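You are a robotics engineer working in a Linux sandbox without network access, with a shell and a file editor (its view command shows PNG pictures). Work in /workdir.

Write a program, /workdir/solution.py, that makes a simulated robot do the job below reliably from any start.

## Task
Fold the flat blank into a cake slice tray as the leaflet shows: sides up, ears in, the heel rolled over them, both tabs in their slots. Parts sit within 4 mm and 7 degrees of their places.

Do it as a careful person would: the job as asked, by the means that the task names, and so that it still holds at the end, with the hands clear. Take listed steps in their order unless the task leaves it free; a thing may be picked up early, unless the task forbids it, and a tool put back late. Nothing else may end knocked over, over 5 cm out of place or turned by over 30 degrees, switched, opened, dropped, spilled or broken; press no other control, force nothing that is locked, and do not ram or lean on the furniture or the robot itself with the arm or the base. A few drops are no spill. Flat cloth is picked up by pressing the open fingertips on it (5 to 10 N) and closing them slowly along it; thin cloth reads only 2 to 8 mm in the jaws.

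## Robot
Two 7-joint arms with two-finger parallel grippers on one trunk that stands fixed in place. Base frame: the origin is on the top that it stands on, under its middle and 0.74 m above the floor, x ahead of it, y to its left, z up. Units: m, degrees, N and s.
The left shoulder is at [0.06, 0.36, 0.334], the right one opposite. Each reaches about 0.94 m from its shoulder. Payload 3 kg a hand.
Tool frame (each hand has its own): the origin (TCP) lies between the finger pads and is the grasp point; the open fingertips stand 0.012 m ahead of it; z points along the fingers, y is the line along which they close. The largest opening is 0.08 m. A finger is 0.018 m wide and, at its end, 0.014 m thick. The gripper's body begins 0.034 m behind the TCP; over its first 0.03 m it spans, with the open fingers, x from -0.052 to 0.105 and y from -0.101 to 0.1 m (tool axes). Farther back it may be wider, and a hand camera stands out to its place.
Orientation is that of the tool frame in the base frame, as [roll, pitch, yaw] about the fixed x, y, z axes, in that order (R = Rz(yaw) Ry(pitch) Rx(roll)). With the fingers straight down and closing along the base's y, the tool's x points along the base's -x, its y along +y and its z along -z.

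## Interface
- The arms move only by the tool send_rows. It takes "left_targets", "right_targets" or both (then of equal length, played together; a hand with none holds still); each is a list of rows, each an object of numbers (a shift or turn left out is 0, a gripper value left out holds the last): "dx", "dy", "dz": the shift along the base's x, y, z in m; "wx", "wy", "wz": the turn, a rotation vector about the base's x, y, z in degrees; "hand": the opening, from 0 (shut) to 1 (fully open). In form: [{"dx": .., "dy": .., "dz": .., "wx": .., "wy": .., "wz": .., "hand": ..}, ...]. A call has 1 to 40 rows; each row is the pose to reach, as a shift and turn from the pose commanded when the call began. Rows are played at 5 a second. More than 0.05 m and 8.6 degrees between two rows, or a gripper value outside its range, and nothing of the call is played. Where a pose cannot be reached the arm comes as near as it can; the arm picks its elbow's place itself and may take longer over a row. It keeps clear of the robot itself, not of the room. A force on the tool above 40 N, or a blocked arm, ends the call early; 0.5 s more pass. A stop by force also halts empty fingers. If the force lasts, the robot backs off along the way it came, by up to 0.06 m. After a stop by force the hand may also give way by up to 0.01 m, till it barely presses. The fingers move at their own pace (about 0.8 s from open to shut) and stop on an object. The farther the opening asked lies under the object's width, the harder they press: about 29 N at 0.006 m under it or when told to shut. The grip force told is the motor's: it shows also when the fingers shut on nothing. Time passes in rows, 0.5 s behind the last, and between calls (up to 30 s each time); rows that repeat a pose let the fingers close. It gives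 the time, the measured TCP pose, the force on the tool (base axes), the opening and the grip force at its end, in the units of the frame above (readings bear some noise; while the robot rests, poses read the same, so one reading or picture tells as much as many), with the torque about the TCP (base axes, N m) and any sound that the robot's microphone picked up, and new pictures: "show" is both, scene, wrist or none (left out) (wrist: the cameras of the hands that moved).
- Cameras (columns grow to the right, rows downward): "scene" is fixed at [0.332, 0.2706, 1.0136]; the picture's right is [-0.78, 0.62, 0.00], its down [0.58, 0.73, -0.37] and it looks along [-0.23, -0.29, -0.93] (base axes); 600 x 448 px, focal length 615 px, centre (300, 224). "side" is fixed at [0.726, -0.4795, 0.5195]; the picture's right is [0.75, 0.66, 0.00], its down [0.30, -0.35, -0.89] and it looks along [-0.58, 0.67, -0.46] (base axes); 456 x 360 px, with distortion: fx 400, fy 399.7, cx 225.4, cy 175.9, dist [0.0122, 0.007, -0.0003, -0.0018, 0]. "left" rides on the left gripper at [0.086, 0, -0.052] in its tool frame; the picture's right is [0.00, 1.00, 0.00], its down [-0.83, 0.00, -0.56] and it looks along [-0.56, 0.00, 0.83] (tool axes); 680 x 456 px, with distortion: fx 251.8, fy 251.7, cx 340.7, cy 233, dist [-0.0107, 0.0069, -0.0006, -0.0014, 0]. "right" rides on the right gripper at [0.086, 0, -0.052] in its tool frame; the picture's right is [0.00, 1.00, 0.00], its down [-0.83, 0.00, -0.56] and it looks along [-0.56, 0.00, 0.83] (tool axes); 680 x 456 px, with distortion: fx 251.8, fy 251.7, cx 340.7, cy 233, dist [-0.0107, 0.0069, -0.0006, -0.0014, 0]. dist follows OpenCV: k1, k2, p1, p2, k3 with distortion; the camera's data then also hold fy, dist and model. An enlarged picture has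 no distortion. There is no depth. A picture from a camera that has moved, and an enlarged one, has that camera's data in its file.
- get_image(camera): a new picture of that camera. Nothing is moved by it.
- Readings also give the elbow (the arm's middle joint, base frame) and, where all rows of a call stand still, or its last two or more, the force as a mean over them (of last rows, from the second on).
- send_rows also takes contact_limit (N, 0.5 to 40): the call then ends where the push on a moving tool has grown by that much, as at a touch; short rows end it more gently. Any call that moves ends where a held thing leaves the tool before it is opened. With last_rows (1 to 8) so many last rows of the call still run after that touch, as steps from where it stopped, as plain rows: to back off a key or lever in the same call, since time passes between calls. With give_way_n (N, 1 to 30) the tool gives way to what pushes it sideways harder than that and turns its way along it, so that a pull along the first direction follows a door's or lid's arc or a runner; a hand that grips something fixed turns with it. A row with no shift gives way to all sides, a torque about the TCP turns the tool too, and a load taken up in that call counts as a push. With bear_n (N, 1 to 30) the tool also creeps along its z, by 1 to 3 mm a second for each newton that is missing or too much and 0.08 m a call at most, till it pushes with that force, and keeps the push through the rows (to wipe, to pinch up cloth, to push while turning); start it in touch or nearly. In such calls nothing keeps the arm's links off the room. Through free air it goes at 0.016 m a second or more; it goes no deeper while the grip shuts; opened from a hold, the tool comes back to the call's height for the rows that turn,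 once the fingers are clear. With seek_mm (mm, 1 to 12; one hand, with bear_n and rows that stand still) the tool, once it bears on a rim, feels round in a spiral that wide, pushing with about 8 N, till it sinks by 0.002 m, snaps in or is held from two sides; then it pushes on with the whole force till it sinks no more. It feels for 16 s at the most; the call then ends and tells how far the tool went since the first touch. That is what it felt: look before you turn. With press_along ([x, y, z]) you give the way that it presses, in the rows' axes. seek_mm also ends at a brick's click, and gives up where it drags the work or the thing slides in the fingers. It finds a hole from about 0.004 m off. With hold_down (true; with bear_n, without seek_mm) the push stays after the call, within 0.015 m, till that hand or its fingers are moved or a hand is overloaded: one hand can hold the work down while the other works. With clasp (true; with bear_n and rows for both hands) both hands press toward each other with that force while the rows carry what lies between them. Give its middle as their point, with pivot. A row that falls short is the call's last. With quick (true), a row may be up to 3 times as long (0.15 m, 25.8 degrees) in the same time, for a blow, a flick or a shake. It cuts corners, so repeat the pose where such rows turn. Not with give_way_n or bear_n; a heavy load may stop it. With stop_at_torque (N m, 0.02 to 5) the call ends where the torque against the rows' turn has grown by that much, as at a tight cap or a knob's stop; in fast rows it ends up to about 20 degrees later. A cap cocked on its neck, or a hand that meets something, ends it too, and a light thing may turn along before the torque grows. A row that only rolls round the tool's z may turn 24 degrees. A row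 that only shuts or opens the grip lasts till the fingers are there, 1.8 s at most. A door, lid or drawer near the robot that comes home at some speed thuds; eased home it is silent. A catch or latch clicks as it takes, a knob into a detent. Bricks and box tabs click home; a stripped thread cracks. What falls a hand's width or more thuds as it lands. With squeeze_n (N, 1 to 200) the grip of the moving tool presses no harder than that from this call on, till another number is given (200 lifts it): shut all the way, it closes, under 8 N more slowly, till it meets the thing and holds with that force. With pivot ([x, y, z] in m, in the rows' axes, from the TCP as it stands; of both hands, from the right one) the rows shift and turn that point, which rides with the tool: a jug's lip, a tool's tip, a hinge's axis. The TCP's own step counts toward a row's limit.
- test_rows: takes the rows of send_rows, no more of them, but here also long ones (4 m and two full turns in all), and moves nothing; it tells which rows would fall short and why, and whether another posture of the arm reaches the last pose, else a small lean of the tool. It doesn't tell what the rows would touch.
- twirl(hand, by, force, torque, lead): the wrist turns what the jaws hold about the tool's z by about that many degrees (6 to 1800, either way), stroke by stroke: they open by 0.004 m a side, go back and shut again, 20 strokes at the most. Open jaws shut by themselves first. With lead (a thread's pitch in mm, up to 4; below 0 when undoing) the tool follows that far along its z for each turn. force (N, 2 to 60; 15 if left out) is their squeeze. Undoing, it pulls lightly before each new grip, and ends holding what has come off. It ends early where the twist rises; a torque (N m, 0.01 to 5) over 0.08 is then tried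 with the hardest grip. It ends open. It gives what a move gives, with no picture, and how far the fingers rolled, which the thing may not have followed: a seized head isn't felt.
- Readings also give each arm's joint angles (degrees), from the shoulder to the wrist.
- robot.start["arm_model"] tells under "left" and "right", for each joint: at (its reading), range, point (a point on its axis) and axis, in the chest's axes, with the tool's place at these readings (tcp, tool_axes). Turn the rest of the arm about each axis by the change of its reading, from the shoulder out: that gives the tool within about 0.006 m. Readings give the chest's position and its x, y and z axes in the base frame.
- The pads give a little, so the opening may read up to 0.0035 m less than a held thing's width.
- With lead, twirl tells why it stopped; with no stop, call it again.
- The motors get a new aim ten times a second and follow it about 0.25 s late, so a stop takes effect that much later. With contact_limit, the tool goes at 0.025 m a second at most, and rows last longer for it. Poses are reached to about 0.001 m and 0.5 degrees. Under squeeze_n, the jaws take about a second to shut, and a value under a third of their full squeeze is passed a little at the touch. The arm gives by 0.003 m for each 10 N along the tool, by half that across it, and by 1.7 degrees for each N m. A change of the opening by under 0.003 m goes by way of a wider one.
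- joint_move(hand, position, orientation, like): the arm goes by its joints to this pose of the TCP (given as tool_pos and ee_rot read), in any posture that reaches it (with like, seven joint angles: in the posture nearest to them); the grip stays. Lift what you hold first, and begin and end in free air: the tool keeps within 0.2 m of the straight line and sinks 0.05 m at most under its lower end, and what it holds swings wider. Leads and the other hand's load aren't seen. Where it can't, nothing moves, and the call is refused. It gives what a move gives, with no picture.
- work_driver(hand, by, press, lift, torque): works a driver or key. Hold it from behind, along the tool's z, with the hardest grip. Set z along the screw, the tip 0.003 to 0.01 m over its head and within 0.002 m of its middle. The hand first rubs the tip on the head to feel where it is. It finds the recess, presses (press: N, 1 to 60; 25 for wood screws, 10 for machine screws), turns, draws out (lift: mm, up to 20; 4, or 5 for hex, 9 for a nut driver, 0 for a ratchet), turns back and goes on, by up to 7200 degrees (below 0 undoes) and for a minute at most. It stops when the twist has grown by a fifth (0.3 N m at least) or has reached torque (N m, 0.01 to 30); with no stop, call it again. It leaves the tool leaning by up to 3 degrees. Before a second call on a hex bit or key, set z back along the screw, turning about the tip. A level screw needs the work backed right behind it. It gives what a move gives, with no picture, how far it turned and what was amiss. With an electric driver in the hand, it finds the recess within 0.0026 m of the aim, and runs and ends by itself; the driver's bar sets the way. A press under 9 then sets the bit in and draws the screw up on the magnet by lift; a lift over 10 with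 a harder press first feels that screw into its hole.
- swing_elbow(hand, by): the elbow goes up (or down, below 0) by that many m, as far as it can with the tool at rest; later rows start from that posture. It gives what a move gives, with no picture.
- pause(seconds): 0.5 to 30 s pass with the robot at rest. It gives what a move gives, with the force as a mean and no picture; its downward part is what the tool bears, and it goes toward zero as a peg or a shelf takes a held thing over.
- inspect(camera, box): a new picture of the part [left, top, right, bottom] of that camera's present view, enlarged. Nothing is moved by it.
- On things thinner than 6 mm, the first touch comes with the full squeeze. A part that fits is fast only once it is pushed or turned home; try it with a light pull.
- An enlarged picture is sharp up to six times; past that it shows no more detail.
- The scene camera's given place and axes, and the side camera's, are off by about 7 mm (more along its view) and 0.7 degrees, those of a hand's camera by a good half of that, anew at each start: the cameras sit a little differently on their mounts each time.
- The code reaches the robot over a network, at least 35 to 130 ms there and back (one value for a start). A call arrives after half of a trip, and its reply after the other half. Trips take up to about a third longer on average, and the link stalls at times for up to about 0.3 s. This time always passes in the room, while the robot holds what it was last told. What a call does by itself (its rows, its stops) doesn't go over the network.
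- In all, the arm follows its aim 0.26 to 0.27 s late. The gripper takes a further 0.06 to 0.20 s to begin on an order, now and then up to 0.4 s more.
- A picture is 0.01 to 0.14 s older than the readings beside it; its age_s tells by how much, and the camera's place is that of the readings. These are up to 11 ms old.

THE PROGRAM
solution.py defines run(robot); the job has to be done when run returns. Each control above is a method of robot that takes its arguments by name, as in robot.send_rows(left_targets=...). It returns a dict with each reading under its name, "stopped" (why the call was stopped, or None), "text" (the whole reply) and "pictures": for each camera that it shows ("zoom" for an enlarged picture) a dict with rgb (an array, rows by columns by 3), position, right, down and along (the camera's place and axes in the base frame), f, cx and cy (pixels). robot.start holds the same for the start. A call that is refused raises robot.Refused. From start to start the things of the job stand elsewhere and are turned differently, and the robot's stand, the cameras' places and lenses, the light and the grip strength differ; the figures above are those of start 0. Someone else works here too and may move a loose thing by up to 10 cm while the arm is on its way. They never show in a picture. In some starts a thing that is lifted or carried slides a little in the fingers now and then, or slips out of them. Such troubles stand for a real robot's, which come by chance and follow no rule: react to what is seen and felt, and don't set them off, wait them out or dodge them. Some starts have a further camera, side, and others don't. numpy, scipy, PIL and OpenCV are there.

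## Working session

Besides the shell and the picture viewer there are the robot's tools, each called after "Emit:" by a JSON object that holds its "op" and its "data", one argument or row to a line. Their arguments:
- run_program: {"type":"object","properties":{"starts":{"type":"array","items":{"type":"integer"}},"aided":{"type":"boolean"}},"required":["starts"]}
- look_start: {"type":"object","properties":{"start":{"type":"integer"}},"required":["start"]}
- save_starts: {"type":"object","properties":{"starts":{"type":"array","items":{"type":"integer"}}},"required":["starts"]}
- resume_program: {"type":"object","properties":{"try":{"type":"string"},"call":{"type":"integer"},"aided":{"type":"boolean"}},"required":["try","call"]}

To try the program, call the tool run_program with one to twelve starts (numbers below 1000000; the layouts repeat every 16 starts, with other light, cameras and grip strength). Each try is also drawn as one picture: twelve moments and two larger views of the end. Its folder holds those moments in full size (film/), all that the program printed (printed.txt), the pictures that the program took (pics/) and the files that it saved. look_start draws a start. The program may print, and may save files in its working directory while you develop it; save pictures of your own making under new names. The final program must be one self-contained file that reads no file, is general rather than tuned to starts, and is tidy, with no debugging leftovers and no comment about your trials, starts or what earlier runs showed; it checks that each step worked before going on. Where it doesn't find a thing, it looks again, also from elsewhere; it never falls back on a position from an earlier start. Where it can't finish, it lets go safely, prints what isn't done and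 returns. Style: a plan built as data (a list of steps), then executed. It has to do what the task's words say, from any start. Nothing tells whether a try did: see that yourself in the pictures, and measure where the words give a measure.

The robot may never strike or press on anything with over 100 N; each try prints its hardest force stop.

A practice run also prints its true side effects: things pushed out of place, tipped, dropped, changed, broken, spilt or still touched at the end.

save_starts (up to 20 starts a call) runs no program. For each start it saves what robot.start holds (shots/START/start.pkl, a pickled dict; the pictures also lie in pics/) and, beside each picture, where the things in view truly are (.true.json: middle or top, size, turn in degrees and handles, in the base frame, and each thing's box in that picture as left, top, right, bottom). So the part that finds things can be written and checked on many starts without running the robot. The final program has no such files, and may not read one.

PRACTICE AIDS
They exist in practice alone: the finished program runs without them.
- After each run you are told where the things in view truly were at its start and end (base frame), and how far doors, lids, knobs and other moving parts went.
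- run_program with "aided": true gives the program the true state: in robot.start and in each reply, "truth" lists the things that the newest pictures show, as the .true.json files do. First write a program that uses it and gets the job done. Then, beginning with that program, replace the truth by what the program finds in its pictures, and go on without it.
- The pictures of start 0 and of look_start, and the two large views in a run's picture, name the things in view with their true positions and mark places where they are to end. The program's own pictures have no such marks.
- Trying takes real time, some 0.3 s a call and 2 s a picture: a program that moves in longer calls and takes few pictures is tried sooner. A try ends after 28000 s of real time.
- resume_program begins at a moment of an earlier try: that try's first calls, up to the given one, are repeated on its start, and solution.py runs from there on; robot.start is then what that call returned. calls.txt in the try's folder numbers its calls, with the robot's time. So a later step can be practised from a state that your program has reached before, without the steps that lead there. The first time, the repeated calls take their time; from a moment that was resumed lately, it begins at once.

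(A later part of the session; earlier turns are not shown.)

```bash
cd /workdir && cat src/a_geometry.py src/b_arm.py src/c_card.py
```

```text
"""Folds the flat blank into a cake slice tray.

One hand holds the card down while the other lifts and creases each side. Then the tip hand pinches both
sides upright, and the heel hand turns the ears in, rolls the heel over them and presses the tabs home.
The blank's frame: origin in the middle of the heel crease, u toward the tip, v to the left, z up.
"""
import copy
import itertools
import re
from contextlib import suppress

import cv2
import numpy as np
from scipy.sparse import coo_matrix
from scipy.sparse.csgraph import dijkstra
from scipy.spatial.transform import Rotation

HANDS = ('left', 'right')
OTHER = {'left': 'right', 'right': 'left'}
X, Y, Z = np.eye(3)


class Trouble(Exception):
    """A step did not come out as it should."""


class Stopped(Trouble):
    """A move was stopped on its way."""


class NoWay(Trouble):
    """A move could not be begun."""


# ---------------------------------------------------------------- poses

def unit(v):
    return np.asarray(v, float) / np.linalg.norm(v)


def rot(axis, degrees):
    return Rotation.from_rotvec(unit(axis) * np.radians(degrees)).as_matrix()


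def pose(p, R=np.eye(3)):
    T = np.eye(4)
    T[:3, :3], T[:3, 3] = R, p
    return T


def flat(x, y, yaw):
    """One pose on the table, or many."""
    T = np.zeros(np.shape(x) + (4, 4)) + np.eye(4)
    c, s = np.cos(np.radians(yaw)), np.sin(np.radians(yaw))
    T[..., 0, 0], T[..., 0, 1], T[..., 1, 0], T[..., 1, 1], T[..., 0, 3], T[..., 1, 3] = c, -s, s, c, x, y
    return T


def grid(*ranges):
    return np.stack(np.meshgrid(*ranges, indexing='ij'), axis=-1).reshape(-1, len(ranges))


def yaw_of(T):
    return np.degrees(np.arctan2(T[..., 1, 0], T[..., 0, 0]))


def about(point, axis, degrees):
    R = rot(axis, degrees)
    return pose(point - R @ point, R)


def shifted(T, d):
    return pose(d) @ T


def moved(T, points):
    """Points (n, 3) carried by one pose or by each of many."""
    return points @ np.swapaxes(T[..., :3, :3], -1, -2) + T[..., None, :3, 3]


def turn_between(A, B):
    return Rotation.from_matrix(B[:3, :3] @ A[:3, :3].T).as_rotvec()


def distance(A, B):
    return np.linalg.norm(A[:3, 3] - B[:3, 3]), np.degrees(np.linalg.norm(turn_between(A, B)))


def dense(poses, step=.03, turn=8):
    """The straight way through the poses, in steps of at most that length and turn."""
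    way = [poses[0]]
    for A, B in zip(poses, poses[1:]):
        d, a = distance(A, B)
        n = max(1, int(np.ceil(max(d / step, a / turn) - 1e-9)))
        way += [pose(A[:3, 3] + (B - A)[:3, 3] * i / n, Rotation.from_rotvec(turn_between(A, B) * i / n).as_matrix() @ A[:3, :3])
                for i in range(1, n + 1)]
    return way


# ---------------------------------------------------------------- the arms and the room

def chain(*capsules):
    """Spheres (x, y, z, r) along capsules (one end, other end, r)."""
    spheres = []
    for a, b, r in capsules:
        n = int(np.ceil(np.linalg.norm(np.subtract(b, a)) / r)) + 1
        spheres += [[*p, r] for p in np.linspace(a, b, n)]
    return np.array(spheres)


def placed(T, spheres):
    P = moved(T, spheres[:, :3])
    return np.concatenate([P, np.broadcast_to(spheres[:, 3:], P.shape[:-1] + (1,))], axis=-1)


def apart(A, B):
    """Least distance between two sets of spheres, for each leading index."""
    a, b = A[..., :3], B[..., :3]
    square = (a * a).sum(-1)[..., :, None] + (b * b).sum(-1)[..., None, :] - 2 * a @ np.swapaxes(b, -1, -2)
    return (np.sqrt(np.maximum(square, 0)) - A[..., :, None, 3] - B[..., None, :, 3]).min(axis=(-1, -2))


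def off_capsules(spheres, capsules):
    least = np.inf
    for a, b, r in capsules:
        d, e = spheres[..., :3] - a, np.subtract(b, a)
        d = d - np.clip(d @ e / (e @ e), 0, 1)[..., None] * e
        least = np.minimum(least, (np.sqrt((d * d).sum(-1)) - spheres[..., 3]).min(-1) - r)
    return least


HAND = chain(((0, 0, -.15), (0, 0, -.135), .045), ((0, -.07, -.128), (0, .07, -.128), .025),
             ((0, -.082, -.056), (0, .082, -.056), .023), ((0, -.08, -.09), (0, .08, -.09), .025),
             ((-.036, 0, -.06), (-.036, 0, -.072), .02), ((.045, 0, -.088), (.06, 0, -.082), .015),
             ((.089, 0, -.069), (.089, 0, -.069), .02), ((0, -.045, -.005), (0, .045, -.005), .016))
POLE = (((0, 0, .01), (0, 0, .04), .05), ((-.07, 0, .1), (.05, 0, .1), .03), ((-.08, 0, .09), (-.08, 0, .1), .036),
        ((0, 0, .1), (-.18, 0, .85), .022), ((-.12, 0, .88), (-.08, 0, .88), .06))


class Arm:
    """Kinematics and outline of one arm; q is an array (..., 7) of joint angles in radians."""

    def __init__(self, model, chest, hand):
        self.at = np.radians(model['at'])
        self.lo, self.hi = np.radians(np.array(model['range']).T)
        self.points = np.array(model['point']) + chest
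        self.axes = np.array([unit(a) for a in model['axis']])
        self.skew = np.cross(np.eye(3), self.axes[:, None])
        self.tool = pose(np.array(model['tcp']) + chest, Rotation.from_matrix(np.array(model['tool_axes']).T).as_matrix())
        s, (x, y, _) = -1 if hand == 'left' else 1, self.points[0]
        upright = {1: chain(((0, -.065, 0), (0, .065, 0), .06), ((0, 0, .06), (0, 0, .22), .06)),
                   2: chain(((.04, .015 * s, .27), (.0825, .03 * s, .316), .06)),
                   3: chain(((.0825, -.06, .316), (.0825, .06, .316), .055), ((.055, -.02 * s, .35), (0, 0, .42), .056)),
                   4: chain(((0, .01 * s, .48), (0, .01 * s, .48), .056), ((0, .04 * s, .52), (0, .08 * s, .59), .038),
                            ((0, .085 * s, .62), (0, .08 * s, .7), .046)),
                   5: chain(((0, .04 * s, .7), (0, 0, .7), .05), ((-.044, 0, .7), (-.044, 0, .7), .048),
                            ((-.088, 0, .675), (-.088, 0, .76), .046))}
        zero = self.links(np.zeros(7))
        self.parts = {k: placed(np.linalg.inv(zero[k]) @ pose(self.points[0]), S) for k, S in upright.items()}
        self.parts[6] = placed(self.tool, HAND)
        self.upper, self.wrist = (sum(len(self.parts[k]) for k in range(1, last)) for last in (3, 5))
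        self.stand = (((x - .08, y, -.04), (x - .02, y, -.04), .094), ((x - .04, y, .06), (x, y, .06), .075),
                      ((x, y, .08), (x, y, .3), .068))
        self.foot = (((x, y, 0), (x, y, .1), .118),)                # the robot lets no hand come nearer than this
        self.shoulder = (((x, y - .065, .334), (x, y + .065, .334), .06),)
        self.inward = unit([.5, s, 0])
        self.library = self.gather()
        self.parked = self.solve(np.radians([[0, -30, 0, 130, 0, 70, 0]]), pose([.4, y, .47], rot(Y, 180)), 30)[0][0]

    def links(self, q):
        d = (q - self.at)[..., None, None]
        R = np.eye(3) + np.sin(d) * self.skew + (1 - np.cos(d)) * (self.skew @ self.skew)
        E = np.zeros(q.shape + (4, 4))
        E[..., :3, :3], E[..., 3, 3] = R, 1
        E[..., :3, 3] = self.points - (R @ self.points[..., None])[..., 0]
        for i in range(1, 7):
            E[..., i, :, :] = E[..., i - 1, :, :] @ E[..., i, :, :]
        return E

    def place(self, q):
        return self.links(q)[..., 6, :, :] @ self.tool

    def spheres(self, q):
        E = self.links(q)
        return np.concatenate([placed(E[..., k, :, :], S) for k, S in self.parts.items()], axis=-2)

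    def margin(self, q):
        return np.degrees(np.minimum(q - self.lo, self.hi - q).min(axis=-1))

    def solve(self, q, T, rounds=6):
        """The least joint motion from each q (n, 7) to its pose T, as the rows move the arm, and whether it gets there."""
        q, T = q.copy(), np.broadcast_to(T, (len(q), 4, 4))
        busy = np.arange(len(q))
        for i in range(rounds + 1):
            if not len(busy):
                break
            E = self.links(q[busy])
            C = E[:, 6] @ self.tool
            turn = Rotation.from_matrix(T[busy, :3, :3] @ C[:, :3, :3].transpose(0, 2, 1)).as_rotvec()
            e = np.c_[T[busy, :3, 3] - C[:, :3, 3], turn]
            off = np.linalg.norm(e, axis=1) > 5e-4
            busy, E, C, e = busy[off], E[off], C[off], e[off]
            if i < rounds:
                a = (E[..., :3, :3] @ self.axes[..., None])[..., 0]
                p = (E[..., :3, :3] @ self.points[..., None])[..., 0] + E[..., :3, 3]
                J = np.concatenate([np.cross(a, C[:, None, :3, 3] - p), a], axis=2)
                d = (J @ np.linalg.solve(J.transpose(0, 2, 1) @ J + 1e-5 * np.eye(6), e[..., None]))[..., 0]
                d *= np.minimum(1, .4 / (np.abs(d).max(axis=1, keepdims=True) + 1e-9))
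                q[busy] = np.clip(q[busy] + d, self.lo, self.hi)
        return q, ~np.isin(np.arange(len(q)), busy)

    def gather(self):
        """Clearly different postures with the fingers down near the table, for each distance from the shoulder."""
        library, random = {}, np.random.default_rng(0)
        for d in (.17, .2, .23, .26, .29, .33, .4, .48, .58):
            T = pose(self.points[0] * [1, 1, 0] + self.inward * d + .03 * Z, rot(X, 180))
            seeds = self.lo + (self.hi - self.lo) * random.uniform(.05, .95, (700, 7))
            q, there = self.solve(np.r_[seeds, seeds], np.repeat([T, T @ flat(0, 0, 180)], len(seeds), axis=0), 30)
            q, found = q[there & (q[:, 1] > 0)], []
            ease = np.minimum(q - self.lo, self.hi - q)[:, 1:6].min(axis=1)
            for p in q[np.argsort(-ease)][:np.sum(ease > .05)]:
                if all(np.abs(p - other)[1:6].max() > .3 for other in found):
                    found.append(p)
            library[d] = np.array(found).reshape(-1, 7)
        return library

    def postures(self, T):
        """Postures that reach the poses T (n, 4, 4): for each the index of its pose, and the postures."""
        def bearing(T):
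            d = T[..., :3, 3] - self.points[0]
            return np.arctan2(d[..., 1], d[..., 0])

        radii = np.array(list(self.library))
        nearest = np.abs(np.linalg.norm((T[:, :3, 3] - self.points[0])[:, :2], axis=1)[:, None] - radii).argmin(axis=1)
        owner = np.concatenate([[i] * len(self.library[radii[k]]) for i, k in enumerate(nearest)]).astype(int)
        q = np.vstack([self.library[radii[k]] for k in nearest])
        q[:, 0] += (bearing(T[owner]) - bearing(self.place(q))) * self.axes[0, 2]
        q[:, 6] -= np.radians(yaw_of(T[owner]) - yaw_of(self.place(q))) * np.sign(self.axes[6] @ self.tool[:3, 2])
        q[:, [0, 6]] = (q[:, [0, 6]] + np.pi) % (2 * np.pi) - np.pi
        within = self.margin(q) > -5
        q, there = self.solve(q[within], T[owner[within]])
        return owner[within][there], q[there]


class Room:
    """What the arms and the card have to keep clear of."""

    LEAFLET = (.21, .193, .265, np.radians(30))     # half width, depth, height, lean
    SIDE, REAR, FRONT = .5, -.2, .52                # walls may stand this near

    def __init__(self, arms):
        self.arms = arms
        self.leaflet = None                         # the middle of its front edge, x pointing behind it
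        self.table = [-.04, .12]                    # the table reaches at least from and to these x

    def note_on_table(self, P):
        self.table = [min(self.table[0], P[:, 0].min()), max(self.table[1], P[:, 0].max())]

    def on_table(self, P):
        return np.minimum(P[..., 0] - self.table[0], self.table[1] - P[..., 0]).min(-1)

    def off_leaflet(self, S):
        half, depth, height, lean = self.LEAFLET
        if self.leaflet is None:
            return (S[..., 2] - S[..., 3]).min(-1) - height
        P = (S[..., :3] - self.leaflet[:3, 3]) @ self.leaflet[:3, :3]
        face = np.maximum(P @ [-np.cos(lean), 0, np.sin(lean)], np.maximum(P[..., 2] - height, P[..., 0] - depth))
        side = np.abs(P[..., 1]) - half
        return (np.where((face > 0) & (side > 0), np.hypot(face, side), np.maximum(face, side)) - S[..., 3]).min(-1) - .003

    def gaps(self, S, hand=None):
        """Distances from the spheres of that whole arm, of either hand (True) or of the card to the leaflet, the walls and the robot."""
        x, y, _, r = np.moveaxis(S[..., 4 * (hand in HANDS):, :], -1, 0)
        walls = (np.min([x - self.REAR, max(self.FRONT, self.table[1]) - x, self.SIDE - np.abs(y)], axis=0) - r).min(-1)
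        robot = off_capsules(S, POLE)
        for name, arm in self.arms.items():
            if name == hand:
                robot = np.min([robot, off_capsules(S[..., arm.upper:, :], arm.stand + arm.foot),
                                apart(S[..., :arm.upper, :], S[..., arm.wrist:, :])], axis=0)
            else:
                robot = np.minimum(robot, off_capsules(S, arm.stand + (arm.foot + arm.shoulder if hand else ())))
        return [self.off_leaflet(S), walls, robot]

    def clear(self, S, hand=None):
        return np.min(self.gaps(S, hand), axis=0)

# ---------------------------------------------------------------- the card

LENGTH, HALF, WALL, THICK = .175, .056, .06, .002
SLANT = np.degrees(np.arctan2(HALF, LENGTH))
FLAP = .124                                         # from the heel crease to the ends of the tabs
FOLDS = ('left side', 'right side', 'left ear', 'right ear', 'heel wall', 'wall top', 'inner wall')
FOLDED = np.array([90, 90, 90 + SLANT, 90 + SLANT, 90, 90, 90])


def side_frame(k):
    """At the heel's left (k = 1) or right corner: x along the side's crease to the tip, k times y outward."""
    return flat(0, k * HALF, -k * SLANT)


def cut_panels():
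    """The panels of the flat blank: outline, the panel it hangs on, and its crease (a point, an axis)."""
    def outline(points, T=np.eye(4), k=1):
        return moved(T, np.c_[points, np.full(len(points), THICK / 2)] * [1, k, 1])

    def mirrored(*points):
        return outline(list(points) + [(u, -v) for u, v in points[::-1]])

    side = [(.002, 0), (.1837, 0), (.1835, .062), (.002, .0612)]
    ear = [(.002, .0032), (.002, .0597), (-.0274, .0577), (-.0452, .0477), (-.0452, .0032)]
    corner = {k: moved(side_frame(k), np.array([[.002, k * .0012, 0]]))[0, :2] for k in (1, -1)}
    panels = [(outline([(0, HALF), (LENGTH, 0), (0, -HALF)]), None, None, None)]
    panels += [(outline(side, side_frame(k), k), 0, corner[k], k * side_frame(k)[:3, 0]) for k in (1, -1)]
    panels += [(outline(ear, side_frame(k), k), i, corner[k], side_frame(k)[:3, 1]) for i, k in ((1, 1), (2, -1))]
    panels += [(mirrored((0, .0572), (-.0605, .0572)), 0, [0, 0], Y),
               (mirrored((-.0605, .053), (-.065, .053)), 5, [-WALL, 0], Y),
               (mirrored((-.065, .0527), (-FLAP, .0342)), 6, [-.065, 0], Y)]
    return panels


def rim(outline, spacing):
    """Points round a flat convex outline, and at each the direction that points out of it."""
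    points, outward = [], []
    for a, b in zip(outline, np.roll(outline, -1, axis=0)):
        n = int(np.linalg.norm(b - a) / spacing)
        out = unit(np.cross(b - a, np.cross(b - a, outline.mean(axis=0) - a)))
        points += [a + (b - a) * (i + .5) / n for i in range(n)]
        outward += [out] * n
    return np.reshape(points, (-1, 3)), np.reshape(outward, (-1, 3))


PANELS = cut_panels()
FACES = np.outer([.5, -.5], THICK * Z)


class Card:
    """The card's place (x, y, yaw) and the angles of its folds."""

    def __init__(self, place, folds=(0,) * 7):
        self.state = np.r_[place, folds].astype(float)

    @property
    def frame(self):
        return flat(*self.state[:3])

    @property
    def folds(self):
        return self.state[3:]

    def put(self, T):
        self.state[:3] = T[0, 3], T[1, 3], yaw_of(T)

    def panels(self, T=None):
        """The pose of each panel."""
        poses = [self.frame if T is None else T]
        for (_, parent, point, axis), angle in zip(PANELS[1:], self.folds):
            poses.append(poses[parent] @ about(np.r_[point, THICK / 2], axis, angle))
        return np.array(poses)

    def rims(self, spacing):
        """Points round the panels, but not on flat creases, and their outward directions, in the blank's frame."""
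        parts = [(T, *rim(panel[0], spacing)) for T, panel in zip(self.panels(np.eye(4)), PANELS)]
        P, out = np.vstack([moved(T, P) for T, P, _ in parts]), np.vstack([N @ T[:3, :3].T for T, _, N in parts])
        between = P[None] - P[:, None]
        facing = (out @ out.T < -.9) & (np.abs((between * out[:, None]).sum(-1)) < .012)
        free = ~(facing & (np.linalg.norm(between, axis=-1) < spacing)).any(axis=1)
        return P[free], out[free]

    def dots(self):
        """The card's rims and corners as spheres without size, in the blank's frame."""
        P = np.vstack([self.rims(.03)[0]] + [moved(T, panel[0]) for T, panel in zip(self.panels(np.eye(4))[1:], PANELS[1:])])
        return np.c_[P, np.zeros(len(P))]
```

```bash
cd /workdir && cat src/d_vision.py src/e_hands.py
```

```text
# ---------------------------------------------------------------- seeing

class View:
    """A picture, with a map of where it shows the green top; mount is the error of its camera's given place."""

    def __init__(self, picture, mount):
        self.picture, self.mount = picture, mount
        self.camera = pose(picture['position'], np.array([picture[k] for k in ('right', 'down', 'along')]).T)
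        self.rgb = np.asarray(picture['rgb'], np.float32)
        r, g, _ = cv2.split(cv2.GaussianBlur(self.rgb, (0, 0), 1))
        hue = (g - r) / (g + r + 20)
        top = np.median(hue[hue > .07]) if np.mean(hue > .07) > .02 else .2
        self.green = np.clip((hue - top) / .07 + 1.45, 0, 1).astype(np.float32)

    def adrift(self):
        """The same view with a mount of its own, which a fit may change."""
        view = copy.copy(self)
        view.mount = self.mount.copy()
        return view

    def project(self, P, mount=None):
        """Pixels of the points P; far outside the picture for points that it can't show."""
        mount, p = self.mount if mount is None else mount, self.picture
        C = self.camera @ pose(mount[:3], Rotation.from_rotvec(mount[3:], degrees=True).as_matrix())
        d = (P - C[:3, 3]) @ C[:3, :3]
        x, y = (d[..., i] / np.maximum(d[..., 2], 1e-4) for i in (0, 1))
        k1, k2, p1, p2, k3 = p['dist'] if p.get('dist') is not None else np.zeros(5)
        r, a, b = np.minimum(x * x + y * y, 3.5), np.clip(x, -2, 2), np.clip(y, -2, 2)
        x, y = x * k + 2 * p1 * a * b + p2 * (r + 2 * a * a), y * k + p1 * (r + 2 * b * b) + 2 * p2 * a * b
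        return np.stack([p['cx'] - .5 + p['f'] * x, p['cy'] - .5 + (p.get('fy') or p['f']) * y], axis=-1)

    def shows(self, px, border=0):
        return ((px > border) & (px < np.array(self.green.shape[::-1]) - 1 - border)).all(axis=-1)

    def green_at(self, P):
        """1 where the points P lie on green, 0 where on something else, NaN outside the picture."""
        px = self.project(P)
        shown = self.shows(px)
        i = np.where(shown[..., None], px + .5, 0).astype(int)
        return np.where(shown, self.green[i[..., 1], i[..., 0]], np.nan)

    def cover(self, card):
        """What the card covers of this picture, at four times its size."""
        mask = np.zeros(np.multiply(self.green.shape, 4), np.uint8)
        for T, (outline, *_) in zip(card.panels(), PANELS):
            corners = self.project(moved(T, np.vstack([np.r_[outline, rim(outline, .02)[0]] + f for f in FACES])))
            corners = corners[np.abs(corners).max(axis=1) < 6000]
            if len(corners):
                cv2.fillConvexPoly(mask, cv2.convexHull(np.int32(corners * 4 + 2)), 1)
        return mask

    def silhouette(self, card):
        """Points of the card that lie on its outline in this picture: panel, place in the flat blank, outward normal."""
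        mask, found = self.cover(card), []
        for i, (T, (outline, *_)) in enumerate(zip(card.panels(), PANELS)):
            P, out = rim(outline, .004)
            for f in FACES:
                px = self.project(moved(T, P + f))
                along = self.project(moved(T, P + f + 1e-4 * np.cross(out, Z))) - px
                normal = along[:, ::-1] * [1, -1] / (np.linalg.norm(along, axis=1, keepdims=True) + 1e-9)
                found += [np.c_[np.full(len(P), i), P + f, px, sign * normal] for sign in (1, -1)]
        found = np.vstack(found)
        found = found[self.shows(found[:, 4:6], 8)]
        for step, covered in ((.6, 0), (2.5, 0), (5, 0), (-1, 1)):
            i = np.int32((found[:, 4:6] + step * found[:, 6:]) * 4 + 2)
            found = found[mask[i[:, 1], i[:, 0]] == covered]
        return found[:, 0].astype(int), found[:, 1:4], found[:, 6:]

    def edges(self, px, normal, reach):
        """From each pixel along its normal, the nearest step from something else out to green: how far, or NaN."""
        def sample(image, offsets):
            at = (px[:, None] + offsets[..., None] * normal[:, None]).astype(np.float32)
            return cv2.remap(image, at[..., 0], at[..., 1], cv2.INTER_LINEAR, borderMode=cv2.BORDER_REPLICATE)

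        steps = np.arange(-reach - 2, reach + 2.1, .5)
        g = sample(self.green, steps)
        rising = (g[:, 4:-5] < .5) & (g[:, 5:-4] >= .5) & (g[:, :-9] < .3) & (g[:, 9:] > .7)
        rough = steps[4:-5][np.where(rising, np.abs(steps[4:-5]), np.inf).argmin(axis=1)] + .25
        colour = sample(self.rgb, rough[:, None] + np.arange(-2.5, 2.6, .5))
        change = colour[:, -1] - colour[:, 0]
        share = ((colour - colour[:, :1]) @ change[..., None])[..., 0] / ((change ** 2).sum(-1)[:, None] + 1e-6)
        fine = rough + 2.75 - .5 * np.clip(share, 0, 1).sum(axis=1)
        return np.where(rising.any(axis=1), np.where(np.abs(fine - rough) < 1.2, fine, rough), np.nan)


def search(views, rims, places, width):
    """Of the places (x, y, yaw), where a thing with these rims best shows against the green: place and score."""
    P, out = rims

    def scores(places, width):
        c, s = np.cos(np.radians(places[:, 2:])), np.sin(np.radians(places[:, 2:]))
        sides = [np.stack(np.broadcast_arrays(places[:, :1] + c * Q[:, 0] - s * Q[:, 1],
                                              places[:, 1:2] + s * Q[:, 0] + c * Q[:, 1], Q[:, 2]), axis=-1)
                 for Q in (P - width * out, P + width * out)]
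        inside, outside = (np.array([view.green_at(Q) for view in views]) for Q in sides)
        return np.nan_to_num(outside * (1 - inside)).max(axis=0).mean(axis=1) - np.nan_to_num(inside).max(axis=0).mean(axis=1)

    rough = np.concatenate([scores(part, width) for part in np.array_split(places, len(places) // 3000 + 1)])
    near = grid(np.linspace(-1, 1, 7) * width, np.linspace(-1, 1, 7) * width, np.linspace(-4, 4, 7))
    places = (places[np.argsort(-rough)[:30], None] + near).reshape(-1, 3)
    fine = (scores(places, width) + scores(places, width / 2) + scores(places, width / 4) / 2) / 2.5
    return places[fine.argmax()], fine.max()


def fit(views, card, doubt, mounts, play, reaches=(14, 7, 3, 2)):
    """Fits the card's state and the listed mounts to the outlines in the views; doubt and play: how far they may be off.

    Gives the card, what doubt is left, and the length of outline that agrees, in m, for each panel.
    """
    guess, scale = np.r_[(card.state, *mounts)], np.r_[doubt, np.tile(np.repeat(play, 3), len(mounts))]
    x = np.zeros(len(guess))

    def unpack(x):
        state = guess + x * scale
        return Card(state[:3], state[3:10]), {id(m): part for m, part in zip(mounts, state[10:].reshape(-1, 6))}

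    def pixels(view, poses, fitted, panel, P):
        return view.project(moved(poses[panel], P[:, None])[:, 0], fitted.get(id(view.mount)))

    def misses(x):
        card, fitted = unpack(x)
        poses = card.panels()
        return np.concatenate([((pixels(view, poses, fitted, panel, P) - aim) * normal).sum(axis=1)
                               for view, panel, P, normal, aim in matches])

    for reach in reaches:
        card, matches = unpack(x)[0], []
        for view in views:
            panel, P, normal = view.silhouette(card)
            if len(P):
                px = pixels(view, card.panels(), {}, panel, P)
                off = view.edges(px, normal, reach)
                matches.append((view, *(a[~np.isnan(off)] for a in (panel, P, normal, px + off[:, None] * normal))))
        if not matches:
            return card, np.array(doubt), np.zeros(len(PANELS))
        for _ in range(4):
            miss = misses(x)
            J = np.column_stack([(misses(x + step) - miss) / 1e-3 for step in 1e-3 * np.eye(len(x))])
            weight = .3 / (1 + (miss / (reach / 3)) ** 2)
            stiffness = J.T @ (weight[:, None] * J) + np.eye(len(x))
            x = x - np.linalg.solve(stiffness, J.T @ (weight * miss) + x)
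        for mount in mounts:
            mount[:] = unpack(x)[1][id(mount)]
    agrees = np.concatenate([match[1] for match in matches])[np.abs(misses(x)) < 1.5]
    left = np.sqrt(np.diag(np.linalg.inv(stiffness))) * scale
    return unpack(x)[0], left[:10], .004 * np.bincount(agrees, minlength=len(PANELS))


def stray(views, card):
    """The share of a band just inside the card's outline where the views show green instead."""
    green = []
    for view in views:
        depth = cv2.distanceTransform(view.cover(card)[2::4, 2::4].copy(), cv2.DIST_L2, 3)
        inset = max(3.5, .003 * view.picture['f'] / view.camera[2, 3])
        green += list(view.green[(depth > inset) & (depth < 2 * inset)] > .85)
    return np.mean(green) if green else 1


def find_card(views, card, nearby=False):
    """Searches each view for the card, folded as it is believed to be, nearby or anywhere: the best place and its score."""
    P, out = card.rims(.03)
    middle = P.mean(axis=0) * [1, 1, 0]
    places = grid(np.arange(-.08, .45, .014), np.arange(-.35, .35, .014), np.arange(0, 360, 6))
    if nearby:
        near = np.linspace(-.06, .06, 13)
        places = grid(near, near, np.arange(-28, 29, 4)) + np.r_[moved(card.frame, middle[None])[0, :2], card.state[2]]
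    place, score = max((search([view], (P - middle, out), places, .012) for view in views), key=lambda found: found[1])
    T = flat(*place) @ pose(-middle)
    return np.array([T[0, 3], T[1, 3], place[2]]), score


def find_leaflet(views):
    """The pose of the middle of the leaflet's front edge, x pointing behind it, and how well it shows."""
    half, _, _, lean = Room.LEAFLET
    up = np.array([np.sin(lean), 0, np.cos(lean)])
    P = np.array([y * Y for y in np.linspace(.02 - half, half - .02, 16)] +
                 [k * half * Y + h * up for k in (1, -1) for h in np.linspace(.02, .06, 8)])
    out = np.array([-X] * 16 + [Y] * 8 + [-Y] * 8)
    places = np.r_[grid(np.arange(.2, .6, .016), np.arange(-.35, .35, .016), np.arange(-32, 33, 4)),
                   grid(np.arange(-.3, -.03, .016), np.arange(-.35, .35, .016), np.arange(148, 213, 4))]
    place, score = search(views, (P, out), places, .016)
    return flat(*place), score



# ---------------------------------------------------------------- where the hands go, in the blank's frame

TIP, FINGER, OPEN = .0122, .014, .08                # fingertips ahead of the TCP, a finger's thickness, widest gap
LOW, HOVER, HIGH = .035, .09, .14                   # heights of the fingertips: over the flat card, the walls, a raised flap


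def fingers(u, v, z, facing, lean=0):
    """The hand with the middle of its fingertips at (u, v, z), its camera toward facing, leaning back from +u."""
    R = rot(Y, -lean) @ rot(Z, facing) @ rot(X, 180)
    return pose(np.array([u, v, z]) - TIP * R[:, 2], R)


def knuckle(facing, u, z, gap=0, lean=0, v=0):
    """The hand, closing along u, with the outer edge of its front fingertip at (u, v, z)."""
    return fingers(*([u, v, z] - rot(Y, -lean) @ X * (gap / 2 + FINGER)), facing, lean)


def raised(T, z=HOVER):
    return shifted(T, (z + TIP - T[2, 3]) * Z)


def side_crease(k):
    """On a side's crease near the tip, x pointing across it to the floor of the tray."""
    return side_frame(k) @ flat(np.hypot(LENGTH, HALF) - .02, 0, -90 * k)


def hold_pose(k, facing, u, lean):
    """Open fingers on the floor and the heel wall, out of the way of side k and leaning away from it."""
    return pose([u, -k * .018, THICK + .009 * np.sin(np.radians(lean))], rot(X, k * lean)) @ fingers(0, 0, 0, facing, -.5)


def ear_sweep(k, facing, angles):
    """Poses in which the front finger of the open hand has turned the ear by these angles."""
    poses = []
    for t in np.radians(180 - SLANT + np.asarray(angles)):
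        along, ahead = np.array([np.cos(t), np.sin(t)]), np.array([-np.sin(t), np.cos(t)])
        u, v = [0, HALF] + .03 * along - (np.abs(ahead) @ [.006, .008] + .002) * ahead
        poses.append(fingers(u - (OPEN + FINGER) / 2, k * v, .042, facing))
    return poses


def heel_pinch(facing, lean, u=.0015):
    """The fingers astride the rolled heel, leaning about their pads."""
    return about(np.array([u, 0, .046]), Y, -lean) @ fingers(u, 0, .0335, facing)


class Way:
    """Poses that a hand goes through, from a hover on; which way it faces; and what counts against choosing it.

    Where it takes hold of the card, swing is how far it may turn the card before it looks again.
    """

    def __init__(self, poses, facing=0, flaw=0, swing=180):
        self.poses, self.facing, self.flaw, self.swing = poses, facing, flaw, swing


def drag_ways(u, facings, flaw, swing):
    """Open fingers that stand on their edges on the flap, where they have the best hold on the flat blank."""
    spots = [flat(u, 0, facing) @ fingers(.009 * np.sign(lean), 0, THICK + .0023, 0, lean) for facing in facings for lean in (10, -10)]
    return [Way([raised(T, .06), T], flaw=flaw, swing=swing) for T in spots]


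TIP_GRIP = fingers(.165, 0, .0195, 0)
TIP_ENTRY = fingers(.2, 0, .0195, 0)
TIP_WAY = Way([raised(TIP_ENTRY), TIP_ENTRY, TIP_GRIP])
RESTING = .0153                                     # the fingertips are lower than this when the hand lies on the upright sides
ON_CREASE = drag_ways(-.011, (0, 180), 0, 90)
ON_FLAP = drag_ways(-.051, (0, 180), .25, 45) + drag_ways(-.059, (90, -90), .4, 35)
TAB = .012                                          # a finger here meets one of the tabs

# Ways of the heel hand's knuckle: u, z, gap, lean, v.
RAISE_HEEL = [(-.13, .007, 0, 0, TAB), (-.122, .008, 0, 0, TAB), (-.114, .02, 0, 0, TAB), (-.104, .034, 0, 0, TAB),
              (-.092, .044, 0, 0, TAB), (-.078, .048, 0, 0, .008), (-.066, .051, 0, 0, .004), (-.056, .0625, 0, 0, 0),
              (-.042, .073, 0, 0, 0), (-.022, .081, .02, 4, 0), (0, .084, .045, 9, 0), (.022, .081, .06, 15, 0),
              (.033, .077, .06, 15, 0)]
ROLL_HEEL = [RAISE_HEEL[-1], (.043, .073, .05, 15, 0), (.046, .069, .037, 15, 0), (.044, .058, .034, 15, 0),
             (.04, .046, .029, 10, 0), (.034, .036, .023, 5, 0), (.028, .031, .016, 0, 0)]


def side_ways(k):
    """The ways that the tip hand and the heel hand may take while side k is creased."""
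    lifting = [side_crease(k) @ knuckle(90 * k, u, z) for u, z in ((-.065, HOVER), (-.065, 0), (.025, .04), (-.04, .08))]
    holds = [(hold_pose(k, facing, u, lean), facing, flaw) for facing in (90, -90)
             for u, lean, flaw in ((-.01, 0, 0), (-.025, 0, .002), (-.01, 14, .002))]
    return [Way(lifting)], [Way([raised(T, z), T], facing, flaw + .004 * (z == LOW)) for T, facing, flaw in holds for z in (HOVER, LOW)]


def ears_way(facing):
    left, right = (ear_sweep(k, facing, (-15, 50, 110, 166)) for k in (1, -1))
    return Way([fingers(-.06, 0, HOVER, facing)] + left + right[::-1], facing)


def heel_way(facing):
    points = (-.13, .06), (-.13, 0), RAISE_HEEL[6], RAISE_HEEL[-1], ROLL_HEEL[3]
    return Way([fingers(-.08, 0, HIGH, facing), *(knuckle(facing, *point) for point in points), heel_pinch(facing, -3)], facing)


SIDE_WAYS = {k: side_ways(k) for k in (1, -1)}
EARS_WAYS, HEEL_WAYS = (([TIP_WAY], [way(facing) for facing in (90, -90)]) for way in (ears_way, heel_way))
```

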